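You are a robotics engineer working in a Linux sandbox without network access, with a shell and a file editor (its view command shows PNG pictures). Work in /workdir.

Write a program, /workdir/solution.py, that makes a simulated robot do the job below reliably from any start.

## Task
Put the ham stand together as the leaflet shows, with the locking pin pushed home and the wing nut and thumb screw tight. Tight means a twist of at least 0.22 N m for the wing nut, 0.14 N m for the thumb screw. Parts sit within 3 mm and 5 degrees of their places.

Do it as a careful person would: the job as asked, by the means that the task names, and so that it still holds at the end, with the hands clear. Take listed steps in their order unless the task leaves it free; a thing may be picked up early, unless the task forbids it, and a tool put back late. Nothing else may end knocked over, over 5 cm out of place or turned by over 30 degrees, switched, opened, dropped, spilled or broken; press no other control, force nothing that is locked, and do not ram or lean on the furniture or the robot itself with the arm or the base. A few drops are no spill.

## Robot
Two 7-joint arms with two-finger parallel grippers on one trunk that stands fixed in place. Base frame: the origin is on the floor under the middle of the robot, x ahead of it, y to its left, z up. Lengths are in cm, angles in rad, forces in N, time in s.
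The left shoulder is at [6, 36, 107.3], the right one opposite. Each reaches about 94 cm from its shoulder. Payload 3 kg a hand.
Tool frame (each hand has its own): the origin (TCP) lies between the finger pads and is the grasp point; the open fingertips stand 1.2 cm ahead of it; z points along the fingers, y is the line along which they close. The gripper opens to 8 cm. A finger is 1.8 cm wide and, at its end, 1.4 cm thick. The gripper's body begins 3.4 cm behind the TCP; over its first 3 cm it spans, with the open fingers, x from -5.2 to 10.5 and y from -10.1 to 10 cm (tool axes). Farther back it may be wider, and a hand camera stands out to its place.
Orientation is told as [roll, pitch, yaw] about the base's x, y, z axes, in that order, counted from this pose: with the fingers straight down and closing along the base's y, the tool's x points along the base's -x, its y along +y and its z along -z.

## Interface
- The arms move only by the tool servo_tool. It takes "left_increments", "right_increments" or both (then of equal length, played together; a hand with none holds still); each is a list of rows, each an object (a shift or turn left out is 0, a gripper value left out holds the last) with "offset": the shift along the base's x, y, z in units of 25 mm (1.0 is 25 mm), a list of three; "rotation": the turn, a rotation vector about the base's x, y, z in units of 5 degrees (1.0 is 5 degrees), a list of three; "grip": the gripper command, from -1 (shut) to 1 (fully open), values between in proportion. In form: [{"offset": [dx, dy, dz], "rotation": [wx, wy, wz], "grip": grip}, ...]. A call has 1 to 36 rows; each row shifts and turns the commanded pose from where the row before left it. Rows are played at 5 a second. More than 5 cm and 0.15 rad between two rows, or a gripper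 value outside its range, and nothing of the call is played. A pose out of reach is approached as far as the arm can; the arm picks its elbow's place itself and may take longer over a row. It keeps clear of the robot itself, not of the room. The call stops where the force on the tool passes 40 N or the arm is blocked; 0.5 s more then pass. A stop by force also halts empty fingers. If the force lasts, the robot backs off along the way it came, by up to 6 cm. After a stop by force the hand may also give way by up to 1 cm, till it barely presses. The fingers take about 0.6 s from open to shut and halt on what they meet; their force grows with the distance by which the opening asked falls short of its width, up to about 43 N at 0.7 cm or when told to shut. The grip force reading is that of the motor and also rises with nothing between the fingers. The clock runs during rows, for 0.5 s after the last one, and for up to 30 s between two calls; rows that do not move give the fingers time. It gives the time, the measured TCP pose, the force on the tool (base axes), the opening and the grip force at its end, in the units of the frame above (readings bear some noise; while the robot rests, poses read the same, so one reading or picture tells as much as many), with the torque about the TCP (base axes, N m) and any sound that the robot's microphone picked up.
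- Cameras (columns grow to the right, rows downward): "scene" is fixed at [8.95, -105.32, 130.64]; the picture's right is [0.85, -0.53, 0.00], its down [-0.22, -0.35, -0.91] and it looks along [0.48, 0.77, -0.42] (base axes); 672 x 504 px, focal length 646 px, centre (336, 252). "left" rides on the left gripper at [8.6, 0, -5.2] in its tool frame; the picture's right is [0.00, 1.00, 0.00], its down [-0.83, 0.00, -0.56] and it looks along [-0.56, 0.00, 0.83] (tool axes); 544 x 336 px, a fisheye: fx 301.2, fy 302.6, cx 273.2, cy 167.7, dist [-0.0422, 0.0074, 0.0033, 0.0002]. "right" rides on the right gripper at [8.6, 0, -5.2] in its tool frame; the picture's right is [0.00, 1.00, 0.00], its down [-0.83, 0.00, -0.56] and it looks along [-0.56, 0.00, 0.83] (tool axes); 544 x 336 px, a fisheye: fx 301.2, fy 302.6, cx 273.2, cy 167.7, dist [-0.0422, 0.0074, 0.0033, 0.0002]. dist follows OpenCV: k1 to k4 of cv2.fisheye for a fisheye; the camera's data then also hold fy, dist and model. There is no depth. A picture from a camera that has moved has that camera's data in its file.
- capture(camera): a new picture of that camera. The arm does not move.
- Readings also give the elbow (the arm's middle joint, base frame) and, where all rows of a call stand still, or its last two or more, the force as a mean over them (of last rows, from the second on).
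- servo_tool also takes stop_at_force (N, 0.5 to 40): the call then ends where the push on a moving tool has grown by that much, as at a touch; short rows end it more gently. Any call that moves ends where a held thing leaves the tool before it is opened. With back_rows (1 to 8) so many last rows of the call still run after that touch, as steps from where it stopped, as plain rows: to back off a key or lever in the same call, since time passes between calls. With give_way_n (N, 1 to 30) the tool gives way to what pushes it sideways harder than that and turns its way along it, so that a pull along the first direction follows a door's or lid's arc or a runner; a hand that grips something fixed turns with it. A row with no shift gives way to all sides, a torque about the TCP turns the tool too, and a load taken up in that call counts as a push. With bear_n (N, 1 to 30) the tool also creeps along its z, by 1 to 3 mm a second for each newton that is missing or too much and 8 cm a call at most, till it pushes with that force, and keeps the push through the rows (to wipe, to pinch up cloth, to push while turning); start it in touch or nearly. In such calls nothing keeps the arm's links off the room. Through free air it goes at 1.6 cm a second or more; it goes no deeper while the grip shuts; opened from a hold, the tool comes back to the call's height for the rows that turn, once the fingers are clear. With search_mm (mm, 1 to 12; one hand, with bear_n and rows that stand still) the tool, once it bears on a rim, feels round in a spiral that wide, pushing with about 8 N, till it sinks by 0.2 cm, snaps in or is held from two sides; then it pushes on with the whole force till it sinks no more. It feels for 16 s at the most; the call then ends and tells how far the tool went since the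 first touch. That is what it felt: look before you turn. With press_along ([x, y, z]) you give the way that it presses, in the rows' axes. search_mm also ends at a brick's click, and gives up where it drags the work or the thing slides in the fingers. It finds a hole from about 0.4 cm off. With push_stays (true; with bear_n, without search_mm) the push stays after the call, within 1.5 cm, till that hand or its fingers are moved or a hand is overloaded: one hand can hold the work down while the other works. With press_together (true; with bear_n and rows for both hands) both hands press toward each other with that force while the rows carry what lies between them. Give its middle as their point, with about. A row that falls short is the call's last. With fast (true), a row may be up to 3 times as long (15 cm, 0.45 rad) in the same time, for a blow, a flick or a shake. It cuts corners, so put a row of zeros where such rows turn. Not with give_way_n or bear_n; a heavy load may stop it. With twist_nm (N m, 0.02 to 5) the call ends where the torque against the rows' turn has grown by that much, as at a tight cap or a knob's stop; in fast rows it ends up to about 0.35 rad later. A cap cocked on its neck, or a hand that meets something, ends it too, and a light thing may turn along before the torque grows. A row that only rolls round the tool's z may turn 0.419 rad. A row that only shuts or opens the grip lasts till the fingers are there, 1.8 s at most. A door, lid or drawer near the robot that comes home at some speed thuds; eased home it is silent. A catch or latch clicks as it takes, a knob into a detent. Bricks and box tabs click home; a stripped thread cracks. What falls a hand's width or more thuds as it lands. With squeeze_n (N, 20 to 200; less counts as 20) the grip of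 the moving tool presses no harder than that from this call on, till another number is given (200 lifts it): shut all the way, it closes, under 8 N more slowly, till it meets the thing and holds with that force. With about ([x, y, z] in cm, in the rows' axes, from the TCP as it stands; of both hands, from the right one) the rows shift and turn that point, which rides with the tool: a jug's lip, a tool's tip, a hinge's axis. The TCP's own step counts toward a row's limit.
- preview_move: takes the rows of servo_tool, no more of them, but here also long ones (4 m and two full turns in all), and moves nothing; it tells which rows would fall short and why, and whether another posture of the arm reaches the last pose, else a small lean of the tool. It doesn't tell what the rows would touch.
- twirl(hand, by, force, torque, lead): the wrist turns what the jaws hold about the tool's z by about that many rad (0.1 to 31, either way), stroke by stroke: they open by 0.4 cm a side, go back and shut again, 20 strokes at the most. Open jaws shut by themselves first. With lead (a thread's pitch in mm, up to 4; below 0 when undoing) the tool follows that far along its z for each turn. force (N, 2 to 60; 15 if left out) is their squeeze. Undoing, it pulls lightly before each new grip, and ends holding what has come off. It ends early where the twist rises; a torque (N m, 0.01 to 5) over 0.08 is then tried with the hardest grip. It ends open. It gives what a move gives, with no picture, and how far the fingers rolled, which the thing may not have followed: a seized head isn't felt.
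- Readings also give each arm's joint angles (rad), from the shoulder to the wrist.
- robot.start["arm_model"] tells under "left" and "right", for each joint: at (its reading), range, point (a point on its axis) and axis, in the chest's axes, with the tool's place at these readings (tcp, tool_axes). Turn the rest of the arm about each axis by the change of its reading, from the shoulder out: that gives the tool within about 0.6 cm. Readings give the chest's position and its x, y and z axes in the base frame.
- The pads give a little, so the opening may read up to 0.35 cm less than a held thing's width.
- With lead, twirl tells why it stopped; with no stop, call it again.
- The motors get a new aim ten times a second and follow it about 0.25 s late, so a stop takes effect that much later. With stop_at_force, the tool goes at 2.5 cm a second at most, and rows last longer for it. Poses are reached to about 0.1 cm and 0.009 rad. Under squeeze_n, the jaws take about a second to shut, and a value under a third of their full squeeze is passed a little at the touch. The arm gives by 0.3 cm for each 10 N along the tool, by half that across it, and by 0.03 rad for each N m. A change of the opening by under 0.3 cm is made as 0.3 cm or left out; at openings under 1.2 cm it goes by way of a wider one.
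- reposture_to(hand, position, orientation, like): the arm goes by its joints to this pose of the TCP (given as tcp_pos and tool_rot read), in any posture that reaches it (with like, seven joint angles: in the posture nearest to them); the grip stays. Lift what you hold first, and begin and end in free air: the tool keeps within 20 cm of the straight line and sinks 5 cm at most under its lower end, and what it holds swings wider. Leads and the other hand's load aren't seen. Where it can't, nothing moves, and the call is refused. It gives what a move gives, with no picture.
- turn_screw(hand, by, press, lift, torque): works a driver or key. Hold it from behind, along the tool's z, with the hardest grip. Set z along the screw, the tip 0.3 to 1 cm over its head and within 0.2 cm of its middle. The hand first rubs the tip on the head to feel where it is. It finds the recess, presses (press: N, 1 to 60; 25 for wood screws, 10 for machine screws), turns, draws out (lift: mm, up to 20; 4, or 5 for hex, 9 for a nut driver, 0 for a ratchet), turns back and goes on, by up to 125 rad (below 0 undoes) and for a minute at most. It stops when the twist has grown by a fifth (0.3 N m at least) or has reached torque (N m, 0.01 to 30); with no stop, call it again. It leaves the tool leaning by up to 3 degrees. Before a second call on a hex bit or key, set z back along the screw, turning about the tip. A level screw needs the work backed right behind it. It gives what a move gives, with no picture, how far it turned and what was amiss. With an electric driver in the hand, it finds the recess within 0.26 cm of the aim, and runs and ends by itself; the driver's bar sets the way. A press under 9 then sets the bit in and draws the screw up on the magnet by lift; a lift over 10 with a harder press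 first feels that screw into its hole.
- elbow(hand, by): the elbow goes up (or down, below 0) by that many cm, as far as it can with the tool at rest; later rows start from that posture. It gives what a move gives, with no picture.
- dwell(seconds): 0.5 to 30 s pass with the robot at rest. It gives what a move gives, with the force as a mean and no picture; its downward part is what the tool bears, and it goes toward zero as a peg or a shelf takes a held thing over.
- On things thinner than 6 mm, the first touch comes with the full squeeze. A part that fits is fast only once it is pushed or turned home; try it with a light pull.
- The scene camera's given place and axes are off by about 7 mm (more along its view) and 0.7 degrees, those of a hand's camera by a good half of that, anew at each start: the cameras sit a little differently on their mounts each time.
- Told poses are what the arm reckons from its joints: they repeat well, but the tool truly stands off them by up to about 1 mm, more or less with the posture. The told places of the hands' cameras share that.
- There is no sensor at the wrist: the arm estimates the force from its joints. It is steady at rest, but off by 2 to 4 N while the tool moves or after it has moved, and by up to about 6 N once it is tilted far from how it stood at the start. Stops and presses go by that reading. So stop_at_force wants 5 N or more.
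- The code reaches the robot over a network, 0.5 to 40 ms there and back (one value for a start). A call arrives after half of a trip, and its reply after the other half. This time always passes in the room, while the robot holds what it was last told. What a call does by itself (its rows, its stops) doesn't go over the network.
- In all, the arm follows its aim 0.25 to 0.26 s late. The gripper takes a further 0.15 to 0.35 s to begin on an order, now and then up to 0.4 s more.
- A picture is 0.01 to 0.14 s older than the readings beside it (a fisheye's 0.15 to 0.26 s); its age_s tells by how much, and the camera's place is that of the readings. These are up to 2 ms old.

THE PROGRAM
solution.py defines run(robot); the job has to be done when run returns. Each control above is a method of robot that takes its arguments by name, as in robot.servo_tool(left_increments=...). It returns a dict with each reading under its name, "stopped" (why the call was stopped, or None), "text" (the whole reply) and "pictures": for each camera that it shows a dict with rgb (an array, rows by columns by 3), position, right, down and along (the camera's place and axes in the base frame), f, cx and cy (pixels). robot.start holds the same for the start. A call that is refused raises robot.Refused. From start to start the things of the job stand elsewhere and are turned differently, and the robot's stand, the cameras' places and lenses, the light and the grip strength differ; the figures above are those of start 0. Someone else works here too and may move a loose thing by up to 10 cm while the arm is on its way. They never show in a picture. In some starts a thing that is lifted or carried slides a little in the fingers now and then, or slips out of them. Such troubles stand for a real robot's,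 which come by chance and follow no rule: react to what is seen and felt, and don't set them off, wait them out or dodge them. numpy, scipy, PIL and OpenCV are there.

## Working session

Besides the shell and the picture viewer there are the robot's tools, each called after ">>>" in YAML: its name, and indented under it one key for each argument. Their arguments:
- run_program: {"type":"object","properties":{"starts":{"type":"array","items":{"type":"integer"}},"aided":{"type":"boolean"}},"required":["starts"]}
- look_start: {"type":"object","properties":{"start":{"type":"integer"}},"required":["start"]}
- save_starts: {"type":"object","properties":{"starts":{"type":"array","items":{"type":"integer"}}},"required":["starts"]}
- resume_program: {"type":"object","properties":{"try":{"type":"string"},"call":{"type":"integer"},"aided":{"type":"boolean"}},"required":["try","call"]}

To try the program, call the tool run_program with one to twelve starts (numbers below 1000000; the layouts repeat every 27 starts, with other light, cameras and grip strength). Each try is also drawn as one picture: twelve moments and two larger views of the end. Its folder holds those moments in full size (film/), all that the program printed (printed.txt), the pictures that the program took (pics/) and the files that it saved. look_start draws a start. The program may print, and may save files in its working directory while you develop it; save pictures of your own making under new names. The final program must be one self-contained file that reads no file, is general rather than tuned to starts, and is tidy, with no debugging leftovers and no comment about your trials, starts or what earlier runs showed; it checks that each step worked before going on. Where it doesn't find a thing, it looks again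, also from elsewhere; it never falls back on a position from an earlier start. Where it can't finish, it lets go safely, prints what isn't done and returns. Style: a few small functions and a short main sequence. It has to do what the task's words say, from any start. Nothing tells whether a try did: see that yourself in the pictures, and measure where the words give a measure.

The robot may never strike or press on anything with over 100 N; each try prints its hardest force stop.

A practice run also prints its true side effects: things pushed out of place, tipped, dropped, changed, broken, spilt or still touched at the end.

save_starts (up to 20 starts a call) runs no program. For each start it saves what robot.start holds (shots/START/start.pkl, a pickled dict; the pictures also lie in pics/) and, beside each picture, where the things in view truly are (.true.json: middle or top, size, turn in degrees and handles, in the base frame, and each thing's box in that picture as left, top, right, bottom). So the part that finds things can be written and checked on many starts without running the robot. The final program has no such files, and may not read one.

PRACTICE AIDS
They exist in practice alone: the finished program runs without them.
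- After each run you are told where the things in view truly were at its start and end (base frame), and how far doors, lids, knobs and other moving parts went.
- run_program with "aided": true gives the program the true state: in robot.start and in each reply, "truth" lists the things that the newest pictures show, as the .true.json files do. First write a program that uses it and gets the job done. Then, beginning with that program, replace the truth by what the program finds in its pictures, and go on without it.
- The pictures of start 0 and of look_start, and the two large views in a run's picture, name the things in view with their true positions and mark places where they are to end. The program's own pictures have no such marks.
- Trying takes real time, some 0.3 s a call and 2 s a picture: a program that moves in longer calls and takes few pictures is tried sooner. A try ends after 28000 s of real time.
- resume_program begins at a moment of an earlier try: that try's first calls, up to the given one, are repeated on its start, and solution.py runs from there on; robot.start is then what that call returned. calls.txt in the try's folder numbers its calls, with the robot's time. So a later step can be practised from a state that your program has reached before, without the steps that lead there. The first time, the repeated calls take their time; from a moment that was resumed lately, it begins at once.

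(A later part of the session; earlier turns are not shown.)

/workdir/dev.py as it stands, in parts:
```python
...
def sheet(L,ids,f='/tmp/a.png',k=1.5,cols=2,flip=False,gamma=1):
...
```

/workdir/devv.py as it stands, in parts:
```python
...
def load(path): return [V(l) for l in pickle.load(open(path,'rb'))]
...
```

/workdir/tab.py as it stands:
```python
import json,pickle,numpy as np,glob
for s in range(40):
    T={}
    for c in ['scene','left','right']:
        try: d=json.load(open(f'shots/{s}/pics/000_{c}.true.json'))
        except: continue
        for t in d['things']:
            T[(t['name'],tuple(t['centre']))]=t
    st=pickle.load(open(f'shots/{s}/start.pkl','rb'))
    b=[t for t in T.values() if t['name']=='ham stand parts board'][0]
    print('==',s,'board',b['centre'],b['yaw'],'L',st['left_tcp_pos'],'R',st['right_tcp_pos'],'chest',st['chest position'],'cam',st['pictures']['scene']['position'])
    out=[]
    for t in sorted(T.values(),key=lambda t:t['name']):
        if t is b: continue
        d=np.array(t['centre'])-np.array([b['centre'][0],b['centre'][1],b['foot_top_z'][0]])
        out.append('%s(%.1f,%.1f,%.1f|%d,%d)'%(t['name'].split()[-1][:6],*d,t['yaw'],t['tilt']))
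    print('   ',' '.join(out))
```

View /workdir/start0/pics/000_scene.png

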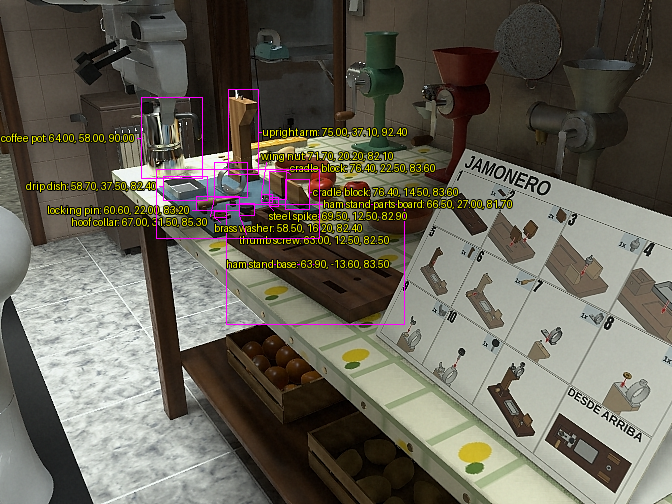

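```bash
cd /workdir; python -c "
from dev import *
L=pickle.load(open('runs/005_start0/log.pkl','rb'))
print([(i,l['tag']) for i,l in enumerate(L)])
sheet(L,[0,2,6,8],'/tmp/a.png',k=1.4,cols=2,gamma=.8)
import pickle
s=pickle.load(open('shots/0/start.pkl','rb'))
print(s.keys()); print(s['arm_model']); print(s['text'])
"; cat runs/007_start0/calls.txt | head -20
```

```text
[(0, 'calL'), (1, 'calL'), (2, 'calL'), (3, 'calL'), (4, 'calL'), (5, 'calL'), (6, 'calR'), (7, 'calR'), (8, 'calR'), (9, 'calR'), (10, 'calR'), (11, 'calR'), (12, 'leaf'), (13, 'leaf'), (14, 'leaf'), (15, 'leaf'), (16, 'leaf'), (17, 'leaf'), (18, 'leaf'), (19, 'leaf'), (20, 'hand0'), (21, 'hand-90'), (22, 'hand-180'), (23, 'hand'), (24, 'w2'), (25, 'hand'), (26, 'hand'), (27, 'w0')]
dict_keys(['stopped', 'text', 'clock', 'left_tcp_pos', 'left_tool_rot', 'left_contact_force', 'left_wrist_torque', 'left_grip_width', 'left_finger_force', 'left_joint angles', 'left_elbow', 'right_tcp_pos', 'right_tool_rot', 'right_contact_force', 'right_wrist_torque', 'right_grip_width', 'right_finger_force', 'right_joint angles', 'right_elbow', 'chest position', 'chest axes', 'pictures', 'arm_model'])
{'left': {'at': [0.08535, -0.38607, 0.13299, 2.45219, 0.05637, 1.07216, 0.17942], 'range': [[-2.86234, 2.86234], [-1.72788, 1.72788], [-2.86234, 2.86234], [0.10472, 3.03687], [-2.86234, 2.86234], [-0.57596, 3.12414], [-3.64774, 2.07694]], 'point': [[6.0, 36.0, 0.0], [6.0, 36.0, 0.0], [-5.86, 37.01, 29.27], [1.6, 35.28, 32.35], [38.57, 28.02, 21.26], [38.57, 28.02, 21.26], [47.24, 26.43, 10.57]], 'axis': [[0.0, 0.0, -1.0], [0.0852, 0.9964, 0.0], [0.3752, -0.0321, -0.9264], [0.2068, 0.9771, 0.0499], [-0.8643, 0.1586, 0.4774], [0.1807, 0.9835, 0.0004], [-0.0011, -0.0002, 1.0]], 'slides': [False, False, False, False, False, False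, False], 'tcp': [47.25, 26.43, 0.57], 'tool_axes': [[-1.0, 0.0022, -0.0011], [0.0022, 1.0, 0.0002], [0.0011, 0.0002, -1.0]]}, 'right': {'at': [0.56479, -0.28309, 0.14626, 2.29633, 0.04503, 1.12591, 0.68522], 'range': [[-2.86234, 2.86234], [-1.72788, 1.72788], [-2.86234, 2.86234], [0.10472, 3.03687], [-2.86234, 2.86234], [-0.57596, 3.12414], [-3.64774, 2.07694]], 'point': [[6.0, -36.0, 0.0], [6.0, -36.0, 0.0], [-1.45, -40.72, 30.34], [4.52, -35.51, 32.62], [33.86, -11.03, 23.53], [33.86, -11.03, 23.53], [40.67, -5.46, 12.83]], 'axis': [[0.0, 0.0, 1.0], [-0.5352, 0.8447, 0.0], [-0.2359, -0.1495, 0.9602], [-0.6477, 0.7608, -0.0407], [0.6985, 0.5716, -0.4305], [-0.6333, 0.7739, -0.0001], [0.0, -0.0001, -1.0]], 'slides': [False, False, False, False, False, False, False], 'tcp': [40.67, -5.46, 2.83], 'tool_axes': [[-1.0, -0.0005, 0.0], [-0.0005, 1.0, -0.0001], [0.0, -0.0001, -1.0]]}}
clock: 0.0
left_tcp_pos: [47.26, 26.42, 107.89]
left_tool_rot: [0.0, -0.002, -0.002]
left_contact_force: [0.0, 0.0, 0.0]
left_wrist_torque: [0.0, 0.0, 0.0]
left_grip_width: 8.0
left_finger_force: 0.0
left_joint angles: [0.086, -0.386, 0.133, 2.452, 0.056, 1.072, 0.18]
left_elbow: [1.59, 35.3, 139.7]
right_tcp_pos: [40.67, -5.45, 110.11]
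right_tool_rot: [0.0, 0.0, 0.0]
right_contact_force: [0.0, 0.0, 0.0]
right_wrist_torque: [0.0, 0.0, 0.0]
right_grip_width: 8.0
right_finger_force: 0.0
right_joint angles: [0.565, -0.283, 0.147, 2.297, 0.045, 1.126, 0.686]
right_elbow: [4.49, -35.5, 139.89]
chest position: [0.0, 0.0, 107.31]
chest axes: [[1.0, 0.0, 0.0], [0.0, 1.0, 0.0], [0.0, 0.0, 1.0]]
1 3.0 s servo_tool
2 4.2 s servo_tool
3 6.3 s servo_tool
4 7.3 s dwell
5 7.3 s capture
6 10.3 s servo_tool
7 11.3 s dwell
8 11.3 s capture
9 13.1 s servo_tool
10 14.1 s dwell
11 14.1 s capture
12 16.6 s servo_tool
13 17.7 s dwell
14 17.7 s capture
15 21.4 s servo_tool
16 22.4 s dwell
17 22.4 s capture
18 23.8 s servo_tool
19 26.7 s servo_tool
20 28.0 s servo_tool
```

View /tmp/a.png

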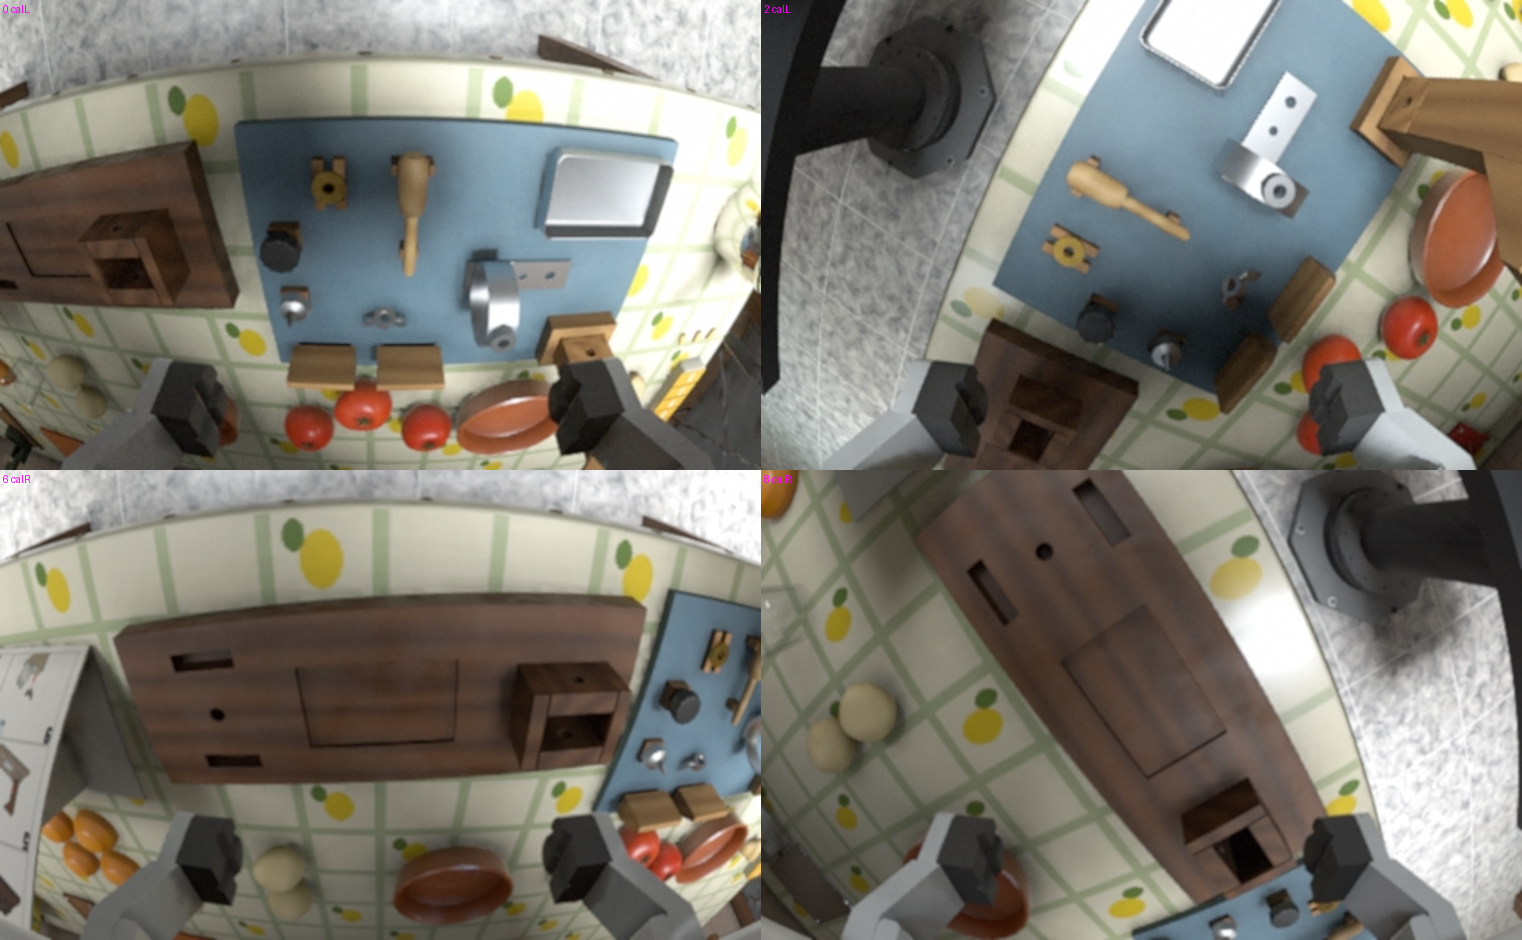

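```bash
cd /workdir; python -c "
from dev import *
L=pickle.load(open('runs/005_start0/log.pkl','rb'))
sheet(L,[12,14,16,18],'/tmp/a.png',k=1.5,cols=2,gamma=1,flip=True)
"; python tab.py | head -60 | cut -c1-260
```

```text
== 0 board [66.5, 27.0, 81.7] -90.0 L [47.26, 26.42, 107.89] R [40.67, -5.45, 110.11] chest [0.0, 0.0, 107.31] cam [   8.95 -105.32  130.64]
    washer(-8.0,-10.8,2.4|-90,0) pot(-2.5,31.0,10.0|-40,0) block(9.9,-4.5,3.6|-90,0) block(9.9,-12.5,3.6|-90,0) dish(-7.8,10.5,2.4|-90,0) base(-2.6,-40.6,3.5|-86,0) collar(0.5,4.5,5.3|-90,0) pin(-5.9,-5.0,3.2|-90,0) spike(3.0,-14.5,2.9|-90,0) screw(-3.5,-14.5,
== 1 board [66.5, 7.0, 81.7] -90.0 L [52.27, 8.66, 113.67] R [49.33, -36.5, 113.82] chest [0.0, 0.0, 107.3] cam [  0.72 -90.96 171.16]
    washer(-8.0,-10.8,2.4|-90,0) pot(-2.5,31.0,10.0|-40,0) block(9.9,-4.5,3.6|-90,0) block(9.9,-12.5,3.6|-90,0) dish(-9.1,3.4,2.4|94,0) base(3.3,-40.8,3.5|-92,0) collar(0.5,4.5,5.3|-90,0) pin(-5.9,-5.0,3.2|-90,0) spike(3.0,-14.5,2.9|-90,0) screw(-3.5,-14.5,2.5
== 2 board [66.5, 22.0, 81.7] -90.0 L [52.85, 33.21, 115.62] R [67.2, -18.1, 112.41] chest [0.0, -0.01, 107.29] cam [ 111.96 -108.4   133.51]
    dough(19.3,-51.7,2.2|180,21) dough(26.5,-51.8,2.3|-180,24) washer(-8.0,-10.8,2.4|-90,0) pot(-2.5,31.0,10.0|-40,0) block(9.9,-4.5,3.6|-90,0) block(9.9,-12.5,3.6|-90,0) dish(-7.8,10.5,2.4|-90,0) base(0.7,-39.8,3.5|92,0) collar(0.5,4.5,5.3|-90,0) pin(-5.8,-5.
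== 3 board [71.5, 12.0, 81.7] -90.0 L [66.25, 16.88, 110.31] R [48.85, -25.11, 107.55] chest [-0.01, -0.02, 107.31] cam [  23.79 -120.42  127.9 ]
    washer(-8.0,-10.8,2.4|-90,0) table(23.5,9.0,1.8|180,0) pot(-2.5,31.0,10.0|-40,0) block(9.9,-4.5,3.6|-90,0) block(9.9,-12.5,3.6|-90,0) dish(-7.8,10.5,2.4|-90,0) base(1.3,-39.6,3.5|-90,0) collar(0.5,4.5,5.3|-90,0) pin(-5.8,-5.0,3.2|-90,0) tomato(18.2,-9.0,2.
== 4 board [66.5, 27.0, 81.7] -90.0 L [57.37, 39.63, 111.52] R [51.14, -11.84, 107.04] chest [0.01, -0.01, 107.3] cam [ -7.35 -80.48 150.27]
    dough(19.3,-51.7,2.2|180,21) washer(-8.0,-10.8,2.4|-90,0) pot(-2.5,31.0,10.0|-40,0) block(9.9,-4.5,3.6|-90,0) block(9.9,-12.5,3.6|-90,0) dish(-7.8,10.5,2.4|-90,0) base(-6.5,-39.5,3.5|91,0) collar(0.5,4.5,5.3|-90,0) pin(-5.8,-5.0,3.2|-90,0) spike(3.0,-14.5,
== 5 board [71.5, 17.0, 81.7] -90.0 L [56.87, 25.47, 114.29] R [62.72, -20.96, 108.79] chest [0.01, -0.0, 107.29] cam [ -10.46 -123.42  177.72]
    dough(19.3,-51.7,2.2|180,21) washer(-8.0,-10.8,2.4|-90,0) pot(-2.5,31.0,10.0|-40,0) block(9.9,-4.5,3.6|-90,0) block(9.9,-12.5,3.6|-90,0) dish(-11.6,7.1,2.4|103,0) base(-2.4,-42.3,3.5|-89,0) collar(0.5,4.5,5.3|-90,0) pin(-5.8,-5.0,3.2|-90,0) dish(23.5,-32.0
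== 6 board [71.5, 17.0, 81.7] -90.0 L [64.41, 24.82, 107.58] R [61.38, -19.18, 107.13] chest [0.0, -0.01, 107.31] cam [ -7.47  -0.48 151.54]
    washer(-8.0,-10.8,2.4|-90,0) table(23.7,8.9,1.8|179,0) pot(-2.5,31.0,10.0|-40,0) block(9.9,-4.5,3.6|-90,0) block(9.9,-12.5,3.6|-90,0) dish(-12.0,12.1,2.4|-86,0) base(0.3,-40.0,3.5|-94,0) collar(2.1,4.8,5.3|178,0) pin(-5.8,-5.0,3.2|-90,0) tomato(18.2,-9.0,2
== 7 board [71.5, 7.0, 81.7] -90.0 L [63.32, 23.15, 109.99] R [46.31, -22.69, 113.26] chest [-0.01, 0.0, 107.31] cam [ 123.68 -104.87  157.17]
    washer(-8.0,-10.8,2.4|-90,0) pot(-2.5,31.0,10.0|-40,0) block(9.9,-4.5,3.6|-90,0) block(9.9,-12.5,3.6|-90,0) dish(-7.8,10.5,2.4|-90,0) base(-1.1,-41.4,3.5|-98,0) collar(0.5,4.5,5.3|-90,0) pin(-5.9,-5.0,3.2|-90,0) bread(20.9,26.2,1.5|-146,16) spike(3.0,-14.5
== 8 board [66.5, 22.0, 81.7] -90.0 L [60.83, 31.65, 115.88] R [51.61, -18.28, 115.4] chest [0.0, 0.0, 107.3] cam [  14.71 -112.74  115.6 ]
    washer(-8.0,-10.8,2.4|-90,0) pot(-2.5,31.0,10.0|-40,0) block(9.9,-4.5,3.6|-90,0) block(9.9,-12.5,3.6|-90,0) dish(-7.8,10.5,2.4|-90,0) base(5.3,-41.3,3.5|-91,0) collar(0.5,4.5,5.3|-90,0) pin(-5.8,-5.0,3.2|-90,0) spike(3.0,-14.5,2.9|-90,0) screw(-10.9,-28.9,
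== 9 board [71.5, 12.0, 81.7] -90.0 L [49.93, 19.03, 108.5] R [50.45, -22.13, 110.73] chest [0.01, 0.0, 107.29] cam [  -0.5  -129.92  177.72]
    washer(-8.0,-10.8,2.4|-90,0) pot(-2.5,31.0,10.0|-40,0) block(9.9,-4.5,3.6|-90,0) block(9.9,-12.5,3.6|-90,0) dish(-12.0,10.5,2.4|99,0) base(-1.0,-39.8,3.5|-94,0) collar(0.0,12.8,5.3|-149,0) pin(-5.8,-5.0,3.2|-90,0) spike(3.0,-14.5,2.9|-90,0) screw(-3.5,-14.
== 10 board [71.5, 27.0, 81.7] -90.0 L [45.17, 28.2, 109.95] R [55.94, -18.4, 112.65] chest [-0.0, 0.01, 107.27] cam [116.44 -85.53 162.13]
    washer(-8.0,-10.8,2.4|-90,0) pot(-2.5,31.0,10.0|-40,0) block(9.9,-4.5,3.6|-90,0) block(9.9,-12.5,3.6|-90,0) dish(-7.8,10.5,2.4|-90,0) base(1.3,-42.0,3.5|-91,0) collar(0.5,4.5,5.3|-90,0) pin(-5.8,-5.0,3.2|-90,0) spike(3.0,-14.5,2.9|-90,0) screw(-13.5,-19.1,
== 11 board [71.5, 17.0, 81.7] -90.0 L [51.33, 21.09, 114.31] R [48.34, -17.24, 107.9] chest [0.02, 0.01, 107.31] cam [  17.63 -108.85  151.68]
    washer(-8.0,-10.8,2.4|-90,0) pot(-2.5,31.0,10.0|-40,0) block(9.9,-4.5,3.6|-90,0) block(9.9,-12.5,3.6|-90,0) dish(-7.8,10.5,2.4|-90,0) base(-1.6,-41.1,3.5|-97,0) collar(0.5,4.5,5.3|-90,0) pin(-5.8,-5.0,3.2|-90,0) spike(3.0,-14.5,2.9|-90,0) screw(-3.5,-14.5,
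== 12 board [76.5, 22.0, 81.7] -90.0 L [48.92, 21.33, 109.34] R [58.26, -25.4, 112.53] chest [0.0, -0.01, 107.28] cam [ -7.38  -0.56 151.73]
    washer(-8.0,-10.8,2.4|-90,0) block(9.9,-4.5,3.6|-90,0) block(9.9,-12.5,3.6|-90,0) dish(-7.8,10.5,2.4|-90,0) base(-1.8,-42.3,3.5|-89,0) collar(0.9,10.2,5.3|-95,0) pin(-5.8,-5.0,3.2|-90,0) spike(3.0,-14.5,2.9|-90,0) screw(-3.5,-14.5,2.5|-90,0) arm(8.5,10.1,1
== 13 board [66.5, 27.0, 81.7] -90.0 L [56.82, 36.27, 109.57] R [63.45, -11.75, 107.95] chest [0.01, -0.0, 107.29] cam [116.47 -79.77 170.51]
    dough(19.3,-51.7,2.2|180,21) dough(26.5,-51.8,2.3|-180,24) washer(-8.0,-10.8,2.4|-90,0) pot(-2.5,31.0,10.0|-40,0) block(9.9,-4.5,3.6|-90,0) block(9.9,-12.5,3.6|-90,0) dish(-7.8,10.5,2.4|-90,0) base(-1.2,-40.1,3.5|-96,0) collar(0.5,4.5,5.3|-90,0) pin(-5.8,-
== 14 board [71.5, 12.0, 81.7] -90.0 L [55.92, 18.68, 113.66] R [54.74, -21.73, 107.25] chest [-0.01, -0.01, 107.3] cam [  7.36 -97.59 166.59]
    washer(-8.0,-10.8,2.4|-90,0) pot(-2.5,31.0,10.0|-40,0) block(9.9,-4.5,3.6|-90,0) block(9.9,-12.5,3.6|-90,0) dish(-10.5,8.3,2.4|7,0) base(-6.1,-41.8,3.5|-82,0) collar(0.5,4.5,5.3|-90,0) pin(-5.8,-5.0,3.2|-90,0) spike(3.0,-14.5,2.9|-90,0) screw(-13.3,-16.3,1
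== 15 board [71.5, 12.0, 81.7] -90.0 L [55.52, 24.85, 106.95] R [53.9, -32.34, 111.02] chest [0.01, 0.02, 107.32] cam [  12.3  -119.76  135.55]
    washer(-8.0,-10.8,2.4|-90,0) pot(-2.5,31.0,10.0|-40,0) block(9.9,-4.5,3.6|-90,0) block(9.9,-12.5,3.6|-90,0) dish(-7.8,10.5,2.4|-90,0) base(-0.2,-40.9,3.5|-86,0) collar(0.5,4.5,5.3|-90,0) pin(-5.9,-5.0,3.2|-90,0) spike(3.0,-14.5,2.9|-90,0) screw(-3.5,-14.5,
== 16 board [71.5, 17.0, 81.7] -90.0 L [45.61, 24.39, 113.53] R [62.91, -27.67, 115.55] chest [-0.02, 0.01, 107.31] cam [ 16.51 -80.77 175.82]
    dough(19.3,-51.7,2.2|180,21) washer(-8.0,-10.8,2.4|-90,0) pot(-2.5,31.0,10.0|-40,0) block(9.9,-4.5,3.6|-90,0) block(9.9,-12.5,3.6|-90,0) dish(-7.8,10.5,2.4|-90,0) base(0.8,-39.9,3.5|-90,0) collar(0.5,4.5,5.3|-90,0) pin(-5.9,-5.0,3.2|-90,0) spike(3.0,-14.5,
== 17 board [71.5, 27.0, 81.7] -90.0 L [55.64, 39.62, 111.18] R [57.28, -11.9, 109.48] chest [0.0, -0.01, 107.3] cam [ -21.57 -124.68  127.66]
    dough(19.3,-51.7,2.2|180,21) washer(-8.0,-10.8,2.4|-90,0) pot(-2.5,31.0,10.0|-40,0) block(9.9,-4.5,3.6|-90,0) block(9.9,-12.5,3.6|-90,0) dish(-7.8,10.5,2.4|-90,0) base(-2.5,-41.0,3.5|-92,0) collar(0.5,4.5,5.3|-90,0) pin(-5.8,-5.0,3.2|-90,0) spike(-13.4,-15
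== 18 board [66.5, 12.0, 81.7] -90.0 L [64.52, 16.85, 115.18] R [47.75, -25.95, 114.33] chest [-0.0, 0.0, 107.29] cam [  3.19 -92.66 164.51]
    washer(-8.0,-10.8,2.4|-90,0) table(23.5,9.0,1.8|180,0) pot(-2.5,31.0,10.0|-40,0) block(9.9,-4.5,3.6|-90,0) block(9.9,-12.5,3.6|-90,0) dish(-7.8,10.5,2.4|-90,0) base(-3.6,-40.7,3.5|-97,0) collar(0.5,4.5,5.3|-90,0) pin(-5.9,-5.0,3.2|-90,0) tomato(18.2,-9.0,2
== 19 board [76.5, 22.0, 81.7] -90.0 L [52.68, 21.11, 112.25] R [55.73, -16.24, 107.28] chest [-0.02, 0.01, 107.3] cam [  1.56  56.94 131.04]
    washer(-8.0,-10.8,2.4|-90,0) block(9.9,-4.5,3.6|-90,0) block(9.9,-12.5,3.6|-90,0) dish(-7.8,10.5,2.4|-90,0) base(0.1,-40.6,3.5|-92,0) collar(0.5,4.5,5.3|-90,0) pin(-5.8,-5.0,3.2|-90,0) spike(3.0,-14.5,2.9|-90,0) screw(-3.5,-14.5,2.5|-90,0) arm(8.5,10.1,12.
== 20 board [66.5, 7.0, 81.7] -90.0 L [67.59, 16.81, 115.1] R [44.48, -31.58, 111.97] chest [0.01, 0.0, 107.31] cam [ 109.54 -115.47  151.91]
    washer(-8.0,-10.8,2.4|-90,0) table(23.5,9.0,1.8|180,0) pot(-2.5,31.0,10.0|-40,0) block(9.9,-4.5,3.6|-90,0) block(9.9,-12.5,3.6|-90,0) dish(-11.8,5.4,2.4|103,0) base(-2.9,-40.5,3.5|-81,0) collar(0.9,9.4,5.3|-82,0) pin(-5.8,-5.0,3.2|-90,0) tomato(23.6,-1.8,2
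== 21 board [71.5, 27.0, 81.7] -90.0 L [54.12, 31.35, 108.69] R [55.42, -13.75, 110.77] chest [-0.02, 0.02, 107.3] cam [ 118.83 -107.43  128.65]
    washer(-8.0,-10.7,2.4|-90,0) pot(-2.5,31.0,10.0|-40,0) block(9.9,-4.5,3.6|-90,0) block(9.9,-12.5,3.6|-90,0) dish(-7.8,10.5,2.4|-90,0) base(-0.5,-40.1,3.5|-91,0) collar(0.5,4.6,5.3|-90,0) pin(-5.8,-5.0,3.2|-90,0) spike(3.0,-14.5,2.9|-90,0) screw(-3.5,-14.5,
== 22 board [66.5, 27.0, 81.7] -90.0 L [48.83, 29.74, 110.15] R [40.49, -6.58, 107.21] chest [-0.01, -0.01, 107.3] cam [ 111.37 -110.01  115.35]
    washer(-8.0,-10.8,2.4|-90,0) pot(-2.5,31.0,10.0|-40,0) block(9.9,-4.5,3.6|-90,0) block(9.9,-12.5,3.6|-90,0) dish(-10.6,4.7,2.4|178,0) base(2.1,-40.3,3.5|104,0) collar(0.5,4.5,5.3|-90,0) pin(-5.9,-5.0,3.2|-90,0) spike(3.0,-14.5,2.9|-90,0) screw(-3.5,-14.5,2
== 23 board [76.5, 22.0, 81.7] -90.0 L [55.8, 33.37, 108.13] R [58.62, -13.74, 113.03] chest [-0.01, -0.0, 107.32] cam [  -4.87 -113.84  176.2 ]
    washer(-8.0,-10.8,2.4|-90,0) pot(-2.5,31.0,10.0|-40,0) block(9.9,-4.5,3.6|-90,0) block(9.9,-12.5,3.6|-90,0) dish(-7.8,10.5,2.4|-90,0) base(-3.0,-40.5,3.5|-94,0) collar(0.5,4.5,5.3|-90,0) pin(-5.8,-5.0,3.2|-90,0) spike(3.0,-14.5,2.9|-90,0) screw(-3.5,-14.5,
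== 24 board [66.5, 17.0, 81.7] -90.0 L [58.69, 29.4, 105.61] R [62.62, -27.47, 108.18] chest [-0.0, 0.01, 107.27] cam [117.77 -84.12 171.58]
    dough(19.3,-51.7,2.2|180,21) washer(-8.0,-10.8,2.4|-90,0) table(23.5,9.0,1.8|180,0) pot(-2.5,31.0,10.0|-40,0) block(9.9,-4.5,3.6|-90,0) block(9.9,-12.5,3.6|-90,0) dish(-7.8,10.5,2.4|-90,0) base(-4.8,-41.6,3.5|-96,0) collar(1.6,4.3,5.3|-87,0) pin(-5.8,-5.0,
== 25 board [66.5, 12.0, 81.7] -90.0 L [49.05, 21.49, 105.61] R [56.27, -32.34, 106.68] chest [0.0, 0.0, 107.29] cam [-10.03 -86.15 163.12]
    dough(19.3,-51.7,2.2|180,21) dough(26.5,-51.7,2.3|-180,24) washer(-8.0,-10.8,2.4|-90,0) pot(-2.5,31.0,10.0|-40,0) block(9.9,-4.5,3.6|-90,0) block(9.9,-12.5,3.6|-90,0) dish(-10.6,9.6,2.4|-81,0) base(5.5,-40.9,3.5|90,0) collar(0.5,4.5,5.3|-90,0) pin(-5.9,-5.
== 26 board [71.5, 7.0, 81.7] -90.0 L [52.37, 19.54, 114.16] R [52.49, -27.58, 114.76] chest [0.01, 0.01, 107.29] cam [  15.82 -127.54  114.99]
    washer(-8.0,-10.8,2.4|-90,0) pot(-2.5,31.0,10.0|-40,0) block(9.9,-4.5,3.6|-90,0) block(9.9,-12.5,3.6|-90,0) dish(-7.8,10.5,2.4|-90,0) base(2.8,-41.4,3.5|-83,0) collar(0.5,4.5,5.3|-90,0) pin(-5.9,-5.0,3.2|-90,0) spike(3.0,-14.5,2.9|-90,0) screw(-13.0,-14.9,
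== 27 board [66.5, 27.0, 81.7] -90.0 L [59.27, 32.71, 106.0] R [52.89, -7.57, 113.82] chest [0.01, -0.0, 107.3] cam [ 10.55 -86.12 164.22]
    washer(-8.0,-10.8,2.4|-90,0) table(23.5,9.0,1.8|180,0) pot(-2.5,31.0,10.0|-40,0) block(9.9,-4.5,3.6|-90,0) block(9.9,-12.5,3.6|-90,0) dish(-7.8,10.5,2.4|-90,0) base(-2.6,-40.6,3.5|-86,0) collar(0.5,4.5,5.3|-90,0) pin(-5.9,-5.0,3.2|-90,0) tomato(18.2,-9.0,2
== 28 board [66.5, 7.0, 81.7] -90.0 L [55.22, 19.1, 112.71] R [52.88, -33.52, 108.72] chest [0.01, 0.02, 107.31] cam [   7.56 -111.51  155.53]
    dough(19.3,-51.7,2.2|180,21) washer(-8.0,-10.8,2.4|-90,0) pot(-2.5,31.0,10.0|-40,0) block(9.9,-4.5,3.6|-90,0) block(9.9,-12.5,3.6|-90,0) dish(-9.1,3.4,2.4|94,0) base(3.3,-40.8,3.5|-92,0) collar(0.5,4.5,5.3|-90,0) pin(-5.8,-5.0,3.2|-90,0) spike(3.0,-14.5,2.
== 29 board [66.5, 22.0, 81.7] -90.0 L [45.67, 27.91, 114.22] R [64.23, -14.63, 106.97] chest [-0.01, 0.0, 107.3] cam [118.74 -65.19 177.68]
    dough(19.3,-51.7,2.2|180,21) dough(26.5,-51.8,2.3|-180,24) washer(-8.0,-10.8,2.4|-90,0) pot(-2.5,31.0,10.0|-40,0) block(9.9,-4.5,3.6|-90,0) block(9.9,-12.5,3.6|-90,0) dish(-7.8,10.5,2.4|-90,0) base(0.7,-39.8,3.5|92,0) collar(0.5,4.5,5.3|-90,0) pin(-5.8,-5.Exception ignored on flushing sys.stdout:
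BrokenPipeError: [Errno 32] Broken pipe
```

View /tmp/a.png

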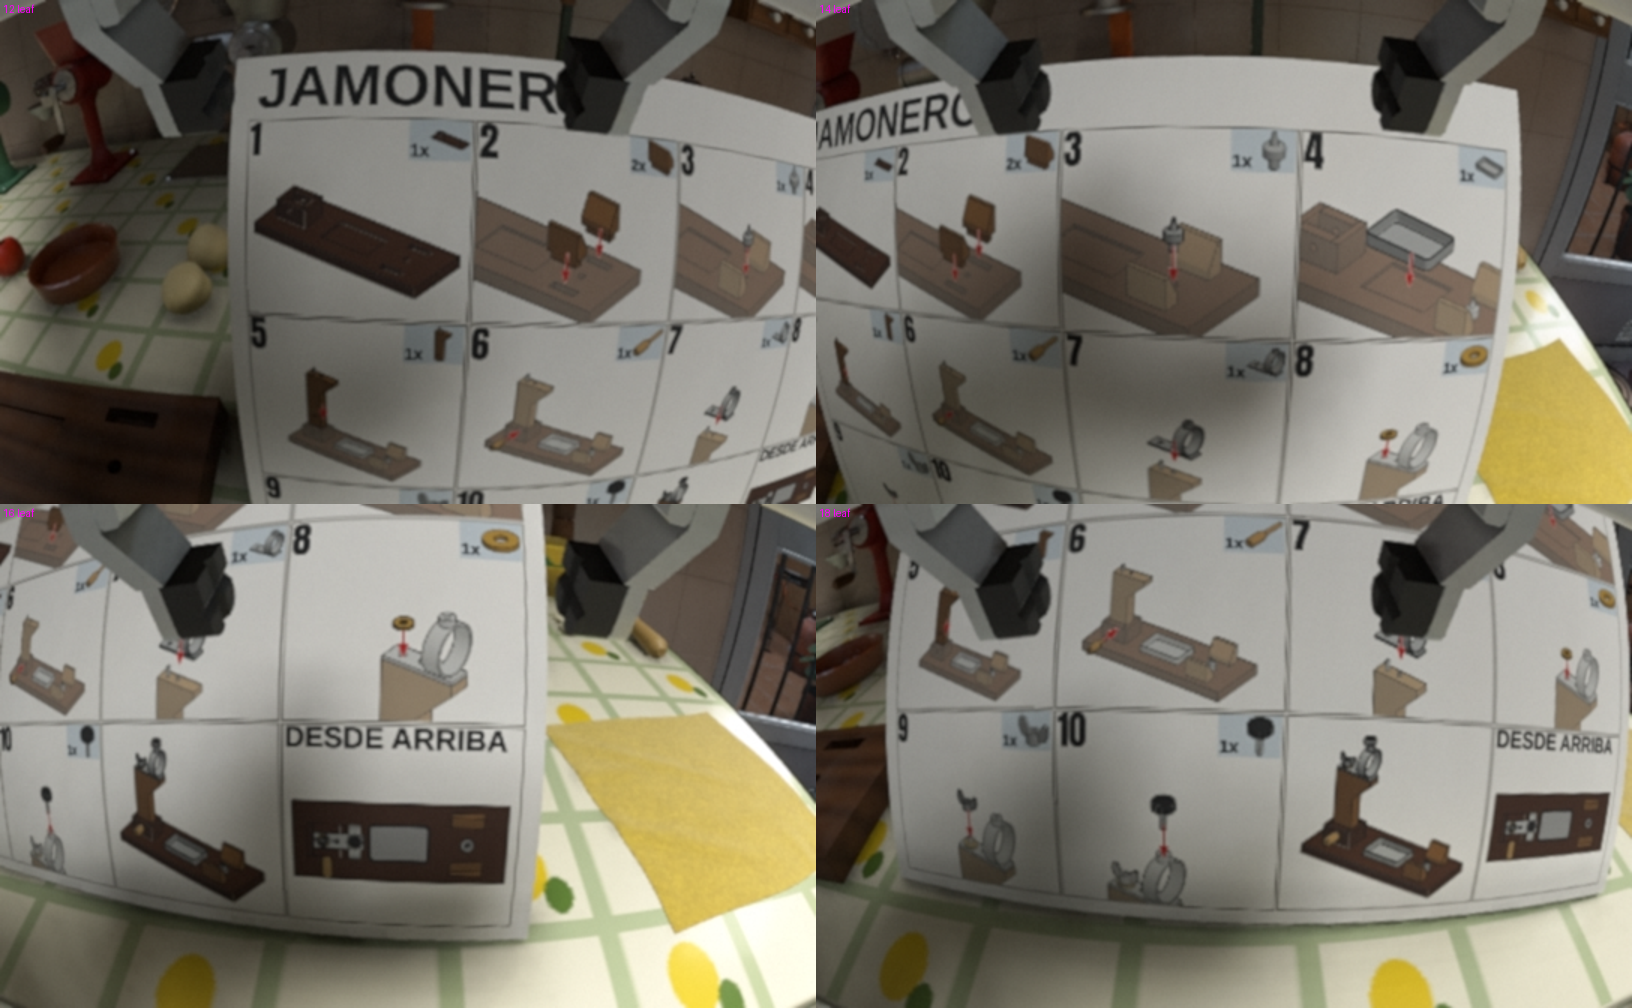

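```bash
cd /workdir; cat > t4.py <<'E'
from devv import *
np.set_printoptions(precision=2,suppress=True,linewidth=200)
for r in ('005','007'):
    L=pickle.load(open(f'runs/{r}_start0/log.pkl','rb'))
    for l in L:
        s=l['state'];h=l['hand']
        print(h[0],np.array(s[h+'_tcp_pos']),np.degrees(s[h+'_tool_rot']).round(),np.array(s[h+'_joint angles']),s[h+'_elbow'])
E
python t4.py
```

```text
l [ 53.02  20.   104.  ] [ 0.  0. -0.] [ 0.12 -0.12  0.21  2.29  0.03  0.97  0.3 ] [10.1, 33.77, 139.61]
l [ 63.28  20.   106.17] [ 0. 25.  0.] [0.1  0.44 0.18 1.45 0.04 1.68 0.27] [26.6, 32.49, 132.42]
l [ 61.06  23.45 105.9 ] [ -0.  15. -60.] [ 0.04  0.18  0.26  1.85 -0.23  1.32 -0.67] [19.4, 33.4, 137.0]
l [ 61.06  16.57 105.92] [ 0. 15. 60.] [0.13 0.16 0.14 1.89 0.25 1.18 1.21] [18.79, 33.09, 137.2]
l [ 61.72  17.87 106.09] [  -0.   30. -120.] [ 0.1   0.12  0.36  1.99 -0.65  1.1  -1.31] [17.2, 31.88, 137.69]
l [ 59.    19.32 105.97] [   0.   34. -170.] [ 0.05 -0.13  0.25  2.42 -0.65  0.38 -2.11] [9.6, 33.8, 139.7]
r [ 55.08 -13.02 102.44] [0. 0. 0.] [0.43 0.03 0.01 2.15 0.   0.95 0.44] [14.41, -32.1, 138.6]
r [ 64.61 -13.01 104.2 ] [ 0. 25.  0.] [ 0.33  0.56 -0.01  1.29  0.14  1.7   0.31] [28.6, -28.29, 129.6]
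r [ 62.41 -15.82 104.1 ] [-0. 15. 60.] [ 0.31  0.3   0.09  1.71 -0.19  1.34 -0.58] [22.18, -29.99, 135.01]
r [ 62.4  -10.11 103.94] [ -0.  15. -60.] [ 0.41  0.27 -0.05  1.79  0.3   1.15  1.28] [21.29, -29.8, 135.5]
r [ 62.68 -15.28 104.08] [   0.   30. -120.] [ 0.4   0.06 -0.09  2.19  0.66  0.59  1.9 ] [15.61, -32.8, 138.3]
r [ 61.03 -14.39 103.9 ] [   1.   33. -151.] [ 1.87  1.07 -1.7   2.26  1.61  1.    2.07] [5.8, -7.59, 123.5]
r [ 63.43 -47.05 108.1 ] [ -0. -20.   0.] [ 1.98  0.08 -2.19  2.2   0.22  0.65 -0.35] [13.09, -35.4, 139.2]
r [ 63.43 -57.04 108.14] [ -0. -20.   0.] [ 1.84 -0.06 -2.21  2.1   0.12  0.68 -0.45] [14.2, -40.8, 138.48]
r [ 63.51 -66.9  108.2 ] [ -0. -20.  -0.] [ 1.85 -0.23 -2.33  1.93 -0.01  0.75 -0.51] [15.29, -46.71, 136.71]
r [ 63.42 -74.97 108.1 ] [  0. -20.   0.] [ 1.86 -0.38 -2.41  1.74 -0.07  0.83 -0.58] [16.4, -51.19, 134.29]
r [ 56.45 -75.    96.15] [  0. -20.  -0.] [ 1.74 -0.39 -2.4   2.07 -0.04  0.52 -0.7 ] [14.39, -52.5, 134.2]
r [ 56.43 -67.16  96.15] [  0. -20.   0.] [ 1.74 -0.25 -2.32  2.26  0.05  0.41 -0.66] [14.31, -48.08, 136.51]
r [ 56.4  -56.97  96.13] [ -0. -20.   0.] [ 1.73 -0.1  -2.13  2.43  0.17  0.34 -0.57] [14.12, -42.2, 138.29]
r [ 56.43 -46.99  96.12] [ -0. -20.   0.] [ 1.92  0.05 -2.11  2.54  0.35  0.3  -0.5 ] [13.61, -36.1, 139.11]
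r [ 38.   -17.96 103.94] [ -1. -56.  91.] [ 2.4   0.79 -2.36  2.81  1.44  1.61 -2.27] [-3.41, -19.41, 133.79]
r [ 38.   -17.97 103.94] [ -1. -56.  91.] [ 2.4   0.79 -2.36  2.81  1.44  1.61 -2.27] [-3.41, -19.41, 133.79]
r [ 38.   -17.97 103.94] [ -1. -56.  91.] [ 2.4   0.79 -2.36  2.81  1.44  1.61 -2.27] [-3.41, -19.41, 133.79]
r [ 38.   -17.97 103.94] [ -1. -56.  91.] [ 2.4   0.79 -2.36  2.81  1.44  1.61 -2.27] [-3.41, -19.41, 133.79]
l [ 37.97  12.03 108.03] [   0.    0. -180.] [ 0.52 -0.47  0.12  2.52  0.06  1.08 -2.54] [-0.51, 38.6, 139.21]
r [ 38.   -17.97 103.94] [ -1. -56.  91.] [ 2.4   0.79 -2.36  2.81  1.44  1.61 -2.27] [-3.41, -19.41, 133.79]
r [ 38.   -17.97 103.94] [ -1. -56.  91.] [ 2.4   0.79 -2.36  2.81  1.44  1.61 -2.27] [-3.41, -19.41, 133.79]
l [ 38.    12.05 107.98] [ -0.  -0. -90.] [ 0.23 -0.5   0.38  2.51  0.2   1.1  -1.1 ] [-2.79, 35.01, 138.71]
l [ 76.37  37.99 108.53] [-0. 10.  0.] [-0.04  0.67  0.01  1.02 -0.01  1.62 -0.02] [32.21, 36.8, 126.8]
l [ 75.1   36.56 108.5 ] [  0.  10. -90.] [-0.12  0.46  0.2   1.41 -0.28  1.31 -1.43] [27.3, 36.91, 132.0]
l [ 73.88  39.35 108.54] [  0. -15. -50.] [-0.27  0.32  0.19  1.66  0.18  1.02 -1.04] [23.3, 39.1, 134.79]
l [ 63.19  37.92 103.52] [  0. -45.  -0.] [-0.18  0.02  0.34  2.37  1.38 -0.12 -1.27] [14.88, 34.8, 138.71]
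l [64.32 38.06 99.11] [ -0. -25.   0.] [ 1.38  0.51 -1.41  2.28  1.06  0.52 -0.76] [17.09, 21.31, 134.3]
l [ 74.98  37.92 112.  ] [ -0.  -0. -90.] [ 0.63  0.63 -0.95  1.31  0.51  1.46 -1.86] [28.1, 28.29, 130.11]
r [ 48.6   -5.22 103.77] [ -0. -50.  20.] [-0.62 -0.41  1.21  2.7  -0.36 -0.27  0.77] [2.39, -23.9, 137.4]
l [ 63.15  -1.5  106.6 ] [  0.   0. -86.] [ 1.25  0.59 -0.89  1.47  0.47  1.3  -1.19] [18.9, 17.11, 130.6]
l [62.62 -1.25 99.99] [  0.   0. -85.] [ 1.22  0.59 -0.79  1.61  0.45  1.13 -1.17] [19.32, 16.91, 130.2]
r [ 48.6   -5.23 103.77] [ -0. -50.  20.] [-0.62 -0.41  1.21  2.7  -0.36 -0.27  0.77] [2.39, -23.9, 137.4]
l [66.97 28.21 93.48] [  0.  25. -90.] [ 1.07  0.65 -0.95  1.88  0.1   0.94 -1.42] [22.9, 19.2, 129.71]
l [67.06 33.4  93.52] [ -0. -10. -90.] [ 0.62  0.44 -0.67  1.94  0.57  0.93 -1.94] [24.71, 28.81, 133.1]
l [65.27 32.65 93.54] [  0. -10. -45.] [ 0.85  0.38 -0.83  2.11  0.62  0.72 -1.18] [21.81, 27.29, 134.5]
l [63.02 31.06 93.03] [ -0. -20.   0.] [ 1.18  0.38 -1.03  2.32  0.77  0.35 -0.45] [18.59, 24.11, 135.0]
l [69.84 30.98 93.42] [ 0. 25. -0.] [ 0.62  0.88 -0.82  1.32  0.54  1.63 -0.23] [32.31, 24.79, 122.99]
l [61.58 37.54 90.92] [-0. 25.  0.] [ 0.76  0.71 -0.93  1.77  0.49  1.42 -0.37] [28.2, 23.97, 128.0]
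l [56.27 37.48 91.05] [  0. -10.   0.] [ 1.24  0.26 -1.21  2.48  0.56  0.46 -0.43] [16.91, 28.1, 137.09]
l [58.53 38.49 91.34] [ -0.   0. -80.] [ 0.86  0.28 -0.9   2.29  0.34  0.71 -1.68] [19.81, 29.89, 136.29]
l [72.63 20.29 90.03] [-0. 10.  0.] [ 0.78  0.88 -0.78  1.42  0.63  1.29 -0.1 ] [30.09, 20.4, 122.99]
l [71.4  21.08 90.81] [  0.   0. -70.] [ 0.77  0.66 -0.64  1.7   0.47  0.94 -1.28] [27.12, 22.39, 128.23]
l [75.97 25.85 93.99] [  0. -10. -90.] [ 0.5   0.67 -0.5   1.52  0.56  1.06 -1.76] [30.21, 27.3, 127.49]
l [72.06 20.01 92.93] [ -0. -15.  -0.] [ 1.03  0.66 -0.86  1.86  0.69  0.65 -0.17] [23.5, 19.0, 128.9]
l [62.33 22.   90.64] [ 0. 20.  0.] [ 0.93  0.67 -0.84  1.76  0.54  1.33 -0.12] [25.21, 20.39, 128.7]
l [59.67 23.8  91.68] [  0.  -5. -80.] [ 0.9   0.28 -0.7   2.22  0.41  0.71 -1.48] [19.39, 27.61, 135.89]
l [74.54 38.95 90.98] [-0.  0. -0.] [ 0.62  0.8  -0.84  1.61  0.67  1.05 -0.41] [31.1, 25.5, 125.41]
l [51.11 22.02 90.01] [ -0. -45.  -0.] [ 1.75 -1.32 -1.65  2.73 -2.36  1.2   1.57] [19.4, 64.88, 114.4]
l [51.23 32.01 90.08] [  0. -45.  -0.] [ 1.41 -1.29 -1.69  2.77 -2.39  0.98  1.39] [9.29, 67.51, 115.09]
l [53.11 16.01 88.53] [ -0. -45.   0.] [ 2.   -1.36 -1.69  2.61 -2.38  1.32  1.67] [26.51, 60.8, 112.78]
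```

```bash
cd /workdir; cat > t4.py <<'E'
import json,glob,numpy as np,collections
D=collections.defaultdict(list)
for s in range(40):
    T={}
    for f in glob.glob(f'shots/{s}/pics/*.true.json'):
        for t in json.load(open(f))['things']: T[(t['name'],tuple(t['centre']))]=t
    b=[t for t in T.values() if 'board' in t['name'] and 'parts' in t['name']][0]['centre']
    for t in T.values():
        if t['name'] in('ham stand base','upright arm','locking pin','cradle block','steel spike','drip dish','hoof collar','brass washer','wing nut','thumb screw','ham stand parts board'): continue
        D[t['name'],round(t['centre'][0]-b[0]),round(t['centre'][1]-b[1])].append((s,t['centre'][2],t['size'],t['yaw']))
for k,v in sorted(D.items()): print(k,len(v),v[0])
E
python t4.py; grep -h -i leaf runs/*/printed.txt | head
```

```text
('ball of churro dough', 19, -52) 13 (2, 82.2, [5.8, 5.8, 5.0], 180.0)
('ball of churro dough', 26, -52) 5 (2, 82.3, [5.8, 5.8, 5.0], -180.0)
('clay dish on the table', 24, 9) 7 (3, 81.8, [14.2, 13.5, 3.7], 180.0)
('coffee pot', -2, 31) 38 (0, 90.0, [15.4, 10.0, 20.0], -40.0)
('juice glass', 24, -65) 1 (35, 83.3, [6.8, 6.6, 6.5], 180.0)
('piece of stale bread', 21, 26) 2 (7, 81.5, [5.5, 4.5, 3.6], -146.0)
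('ripe tomato', 18, -9) 6 (3, 82.4, [6.4, 6.4, 5.2], -150.0)
('ripe tomato', 24, -2) 5 (3, 82.5, [6.4, 6.4, 5.2], -120.0)
('small clay dish', 24, -32) 5 (2, 81.8, [14.2, 13.5, 3.7], 180.0)
('vitamin tablet', 14, 32) 7 (4, 80.3, [2.0, 1.0, 0.7], -155.0)
('vitamin tablet', 14, 35) 4 (4, 80.3, [2.0, 1.0, 0.7], -175.0)
```

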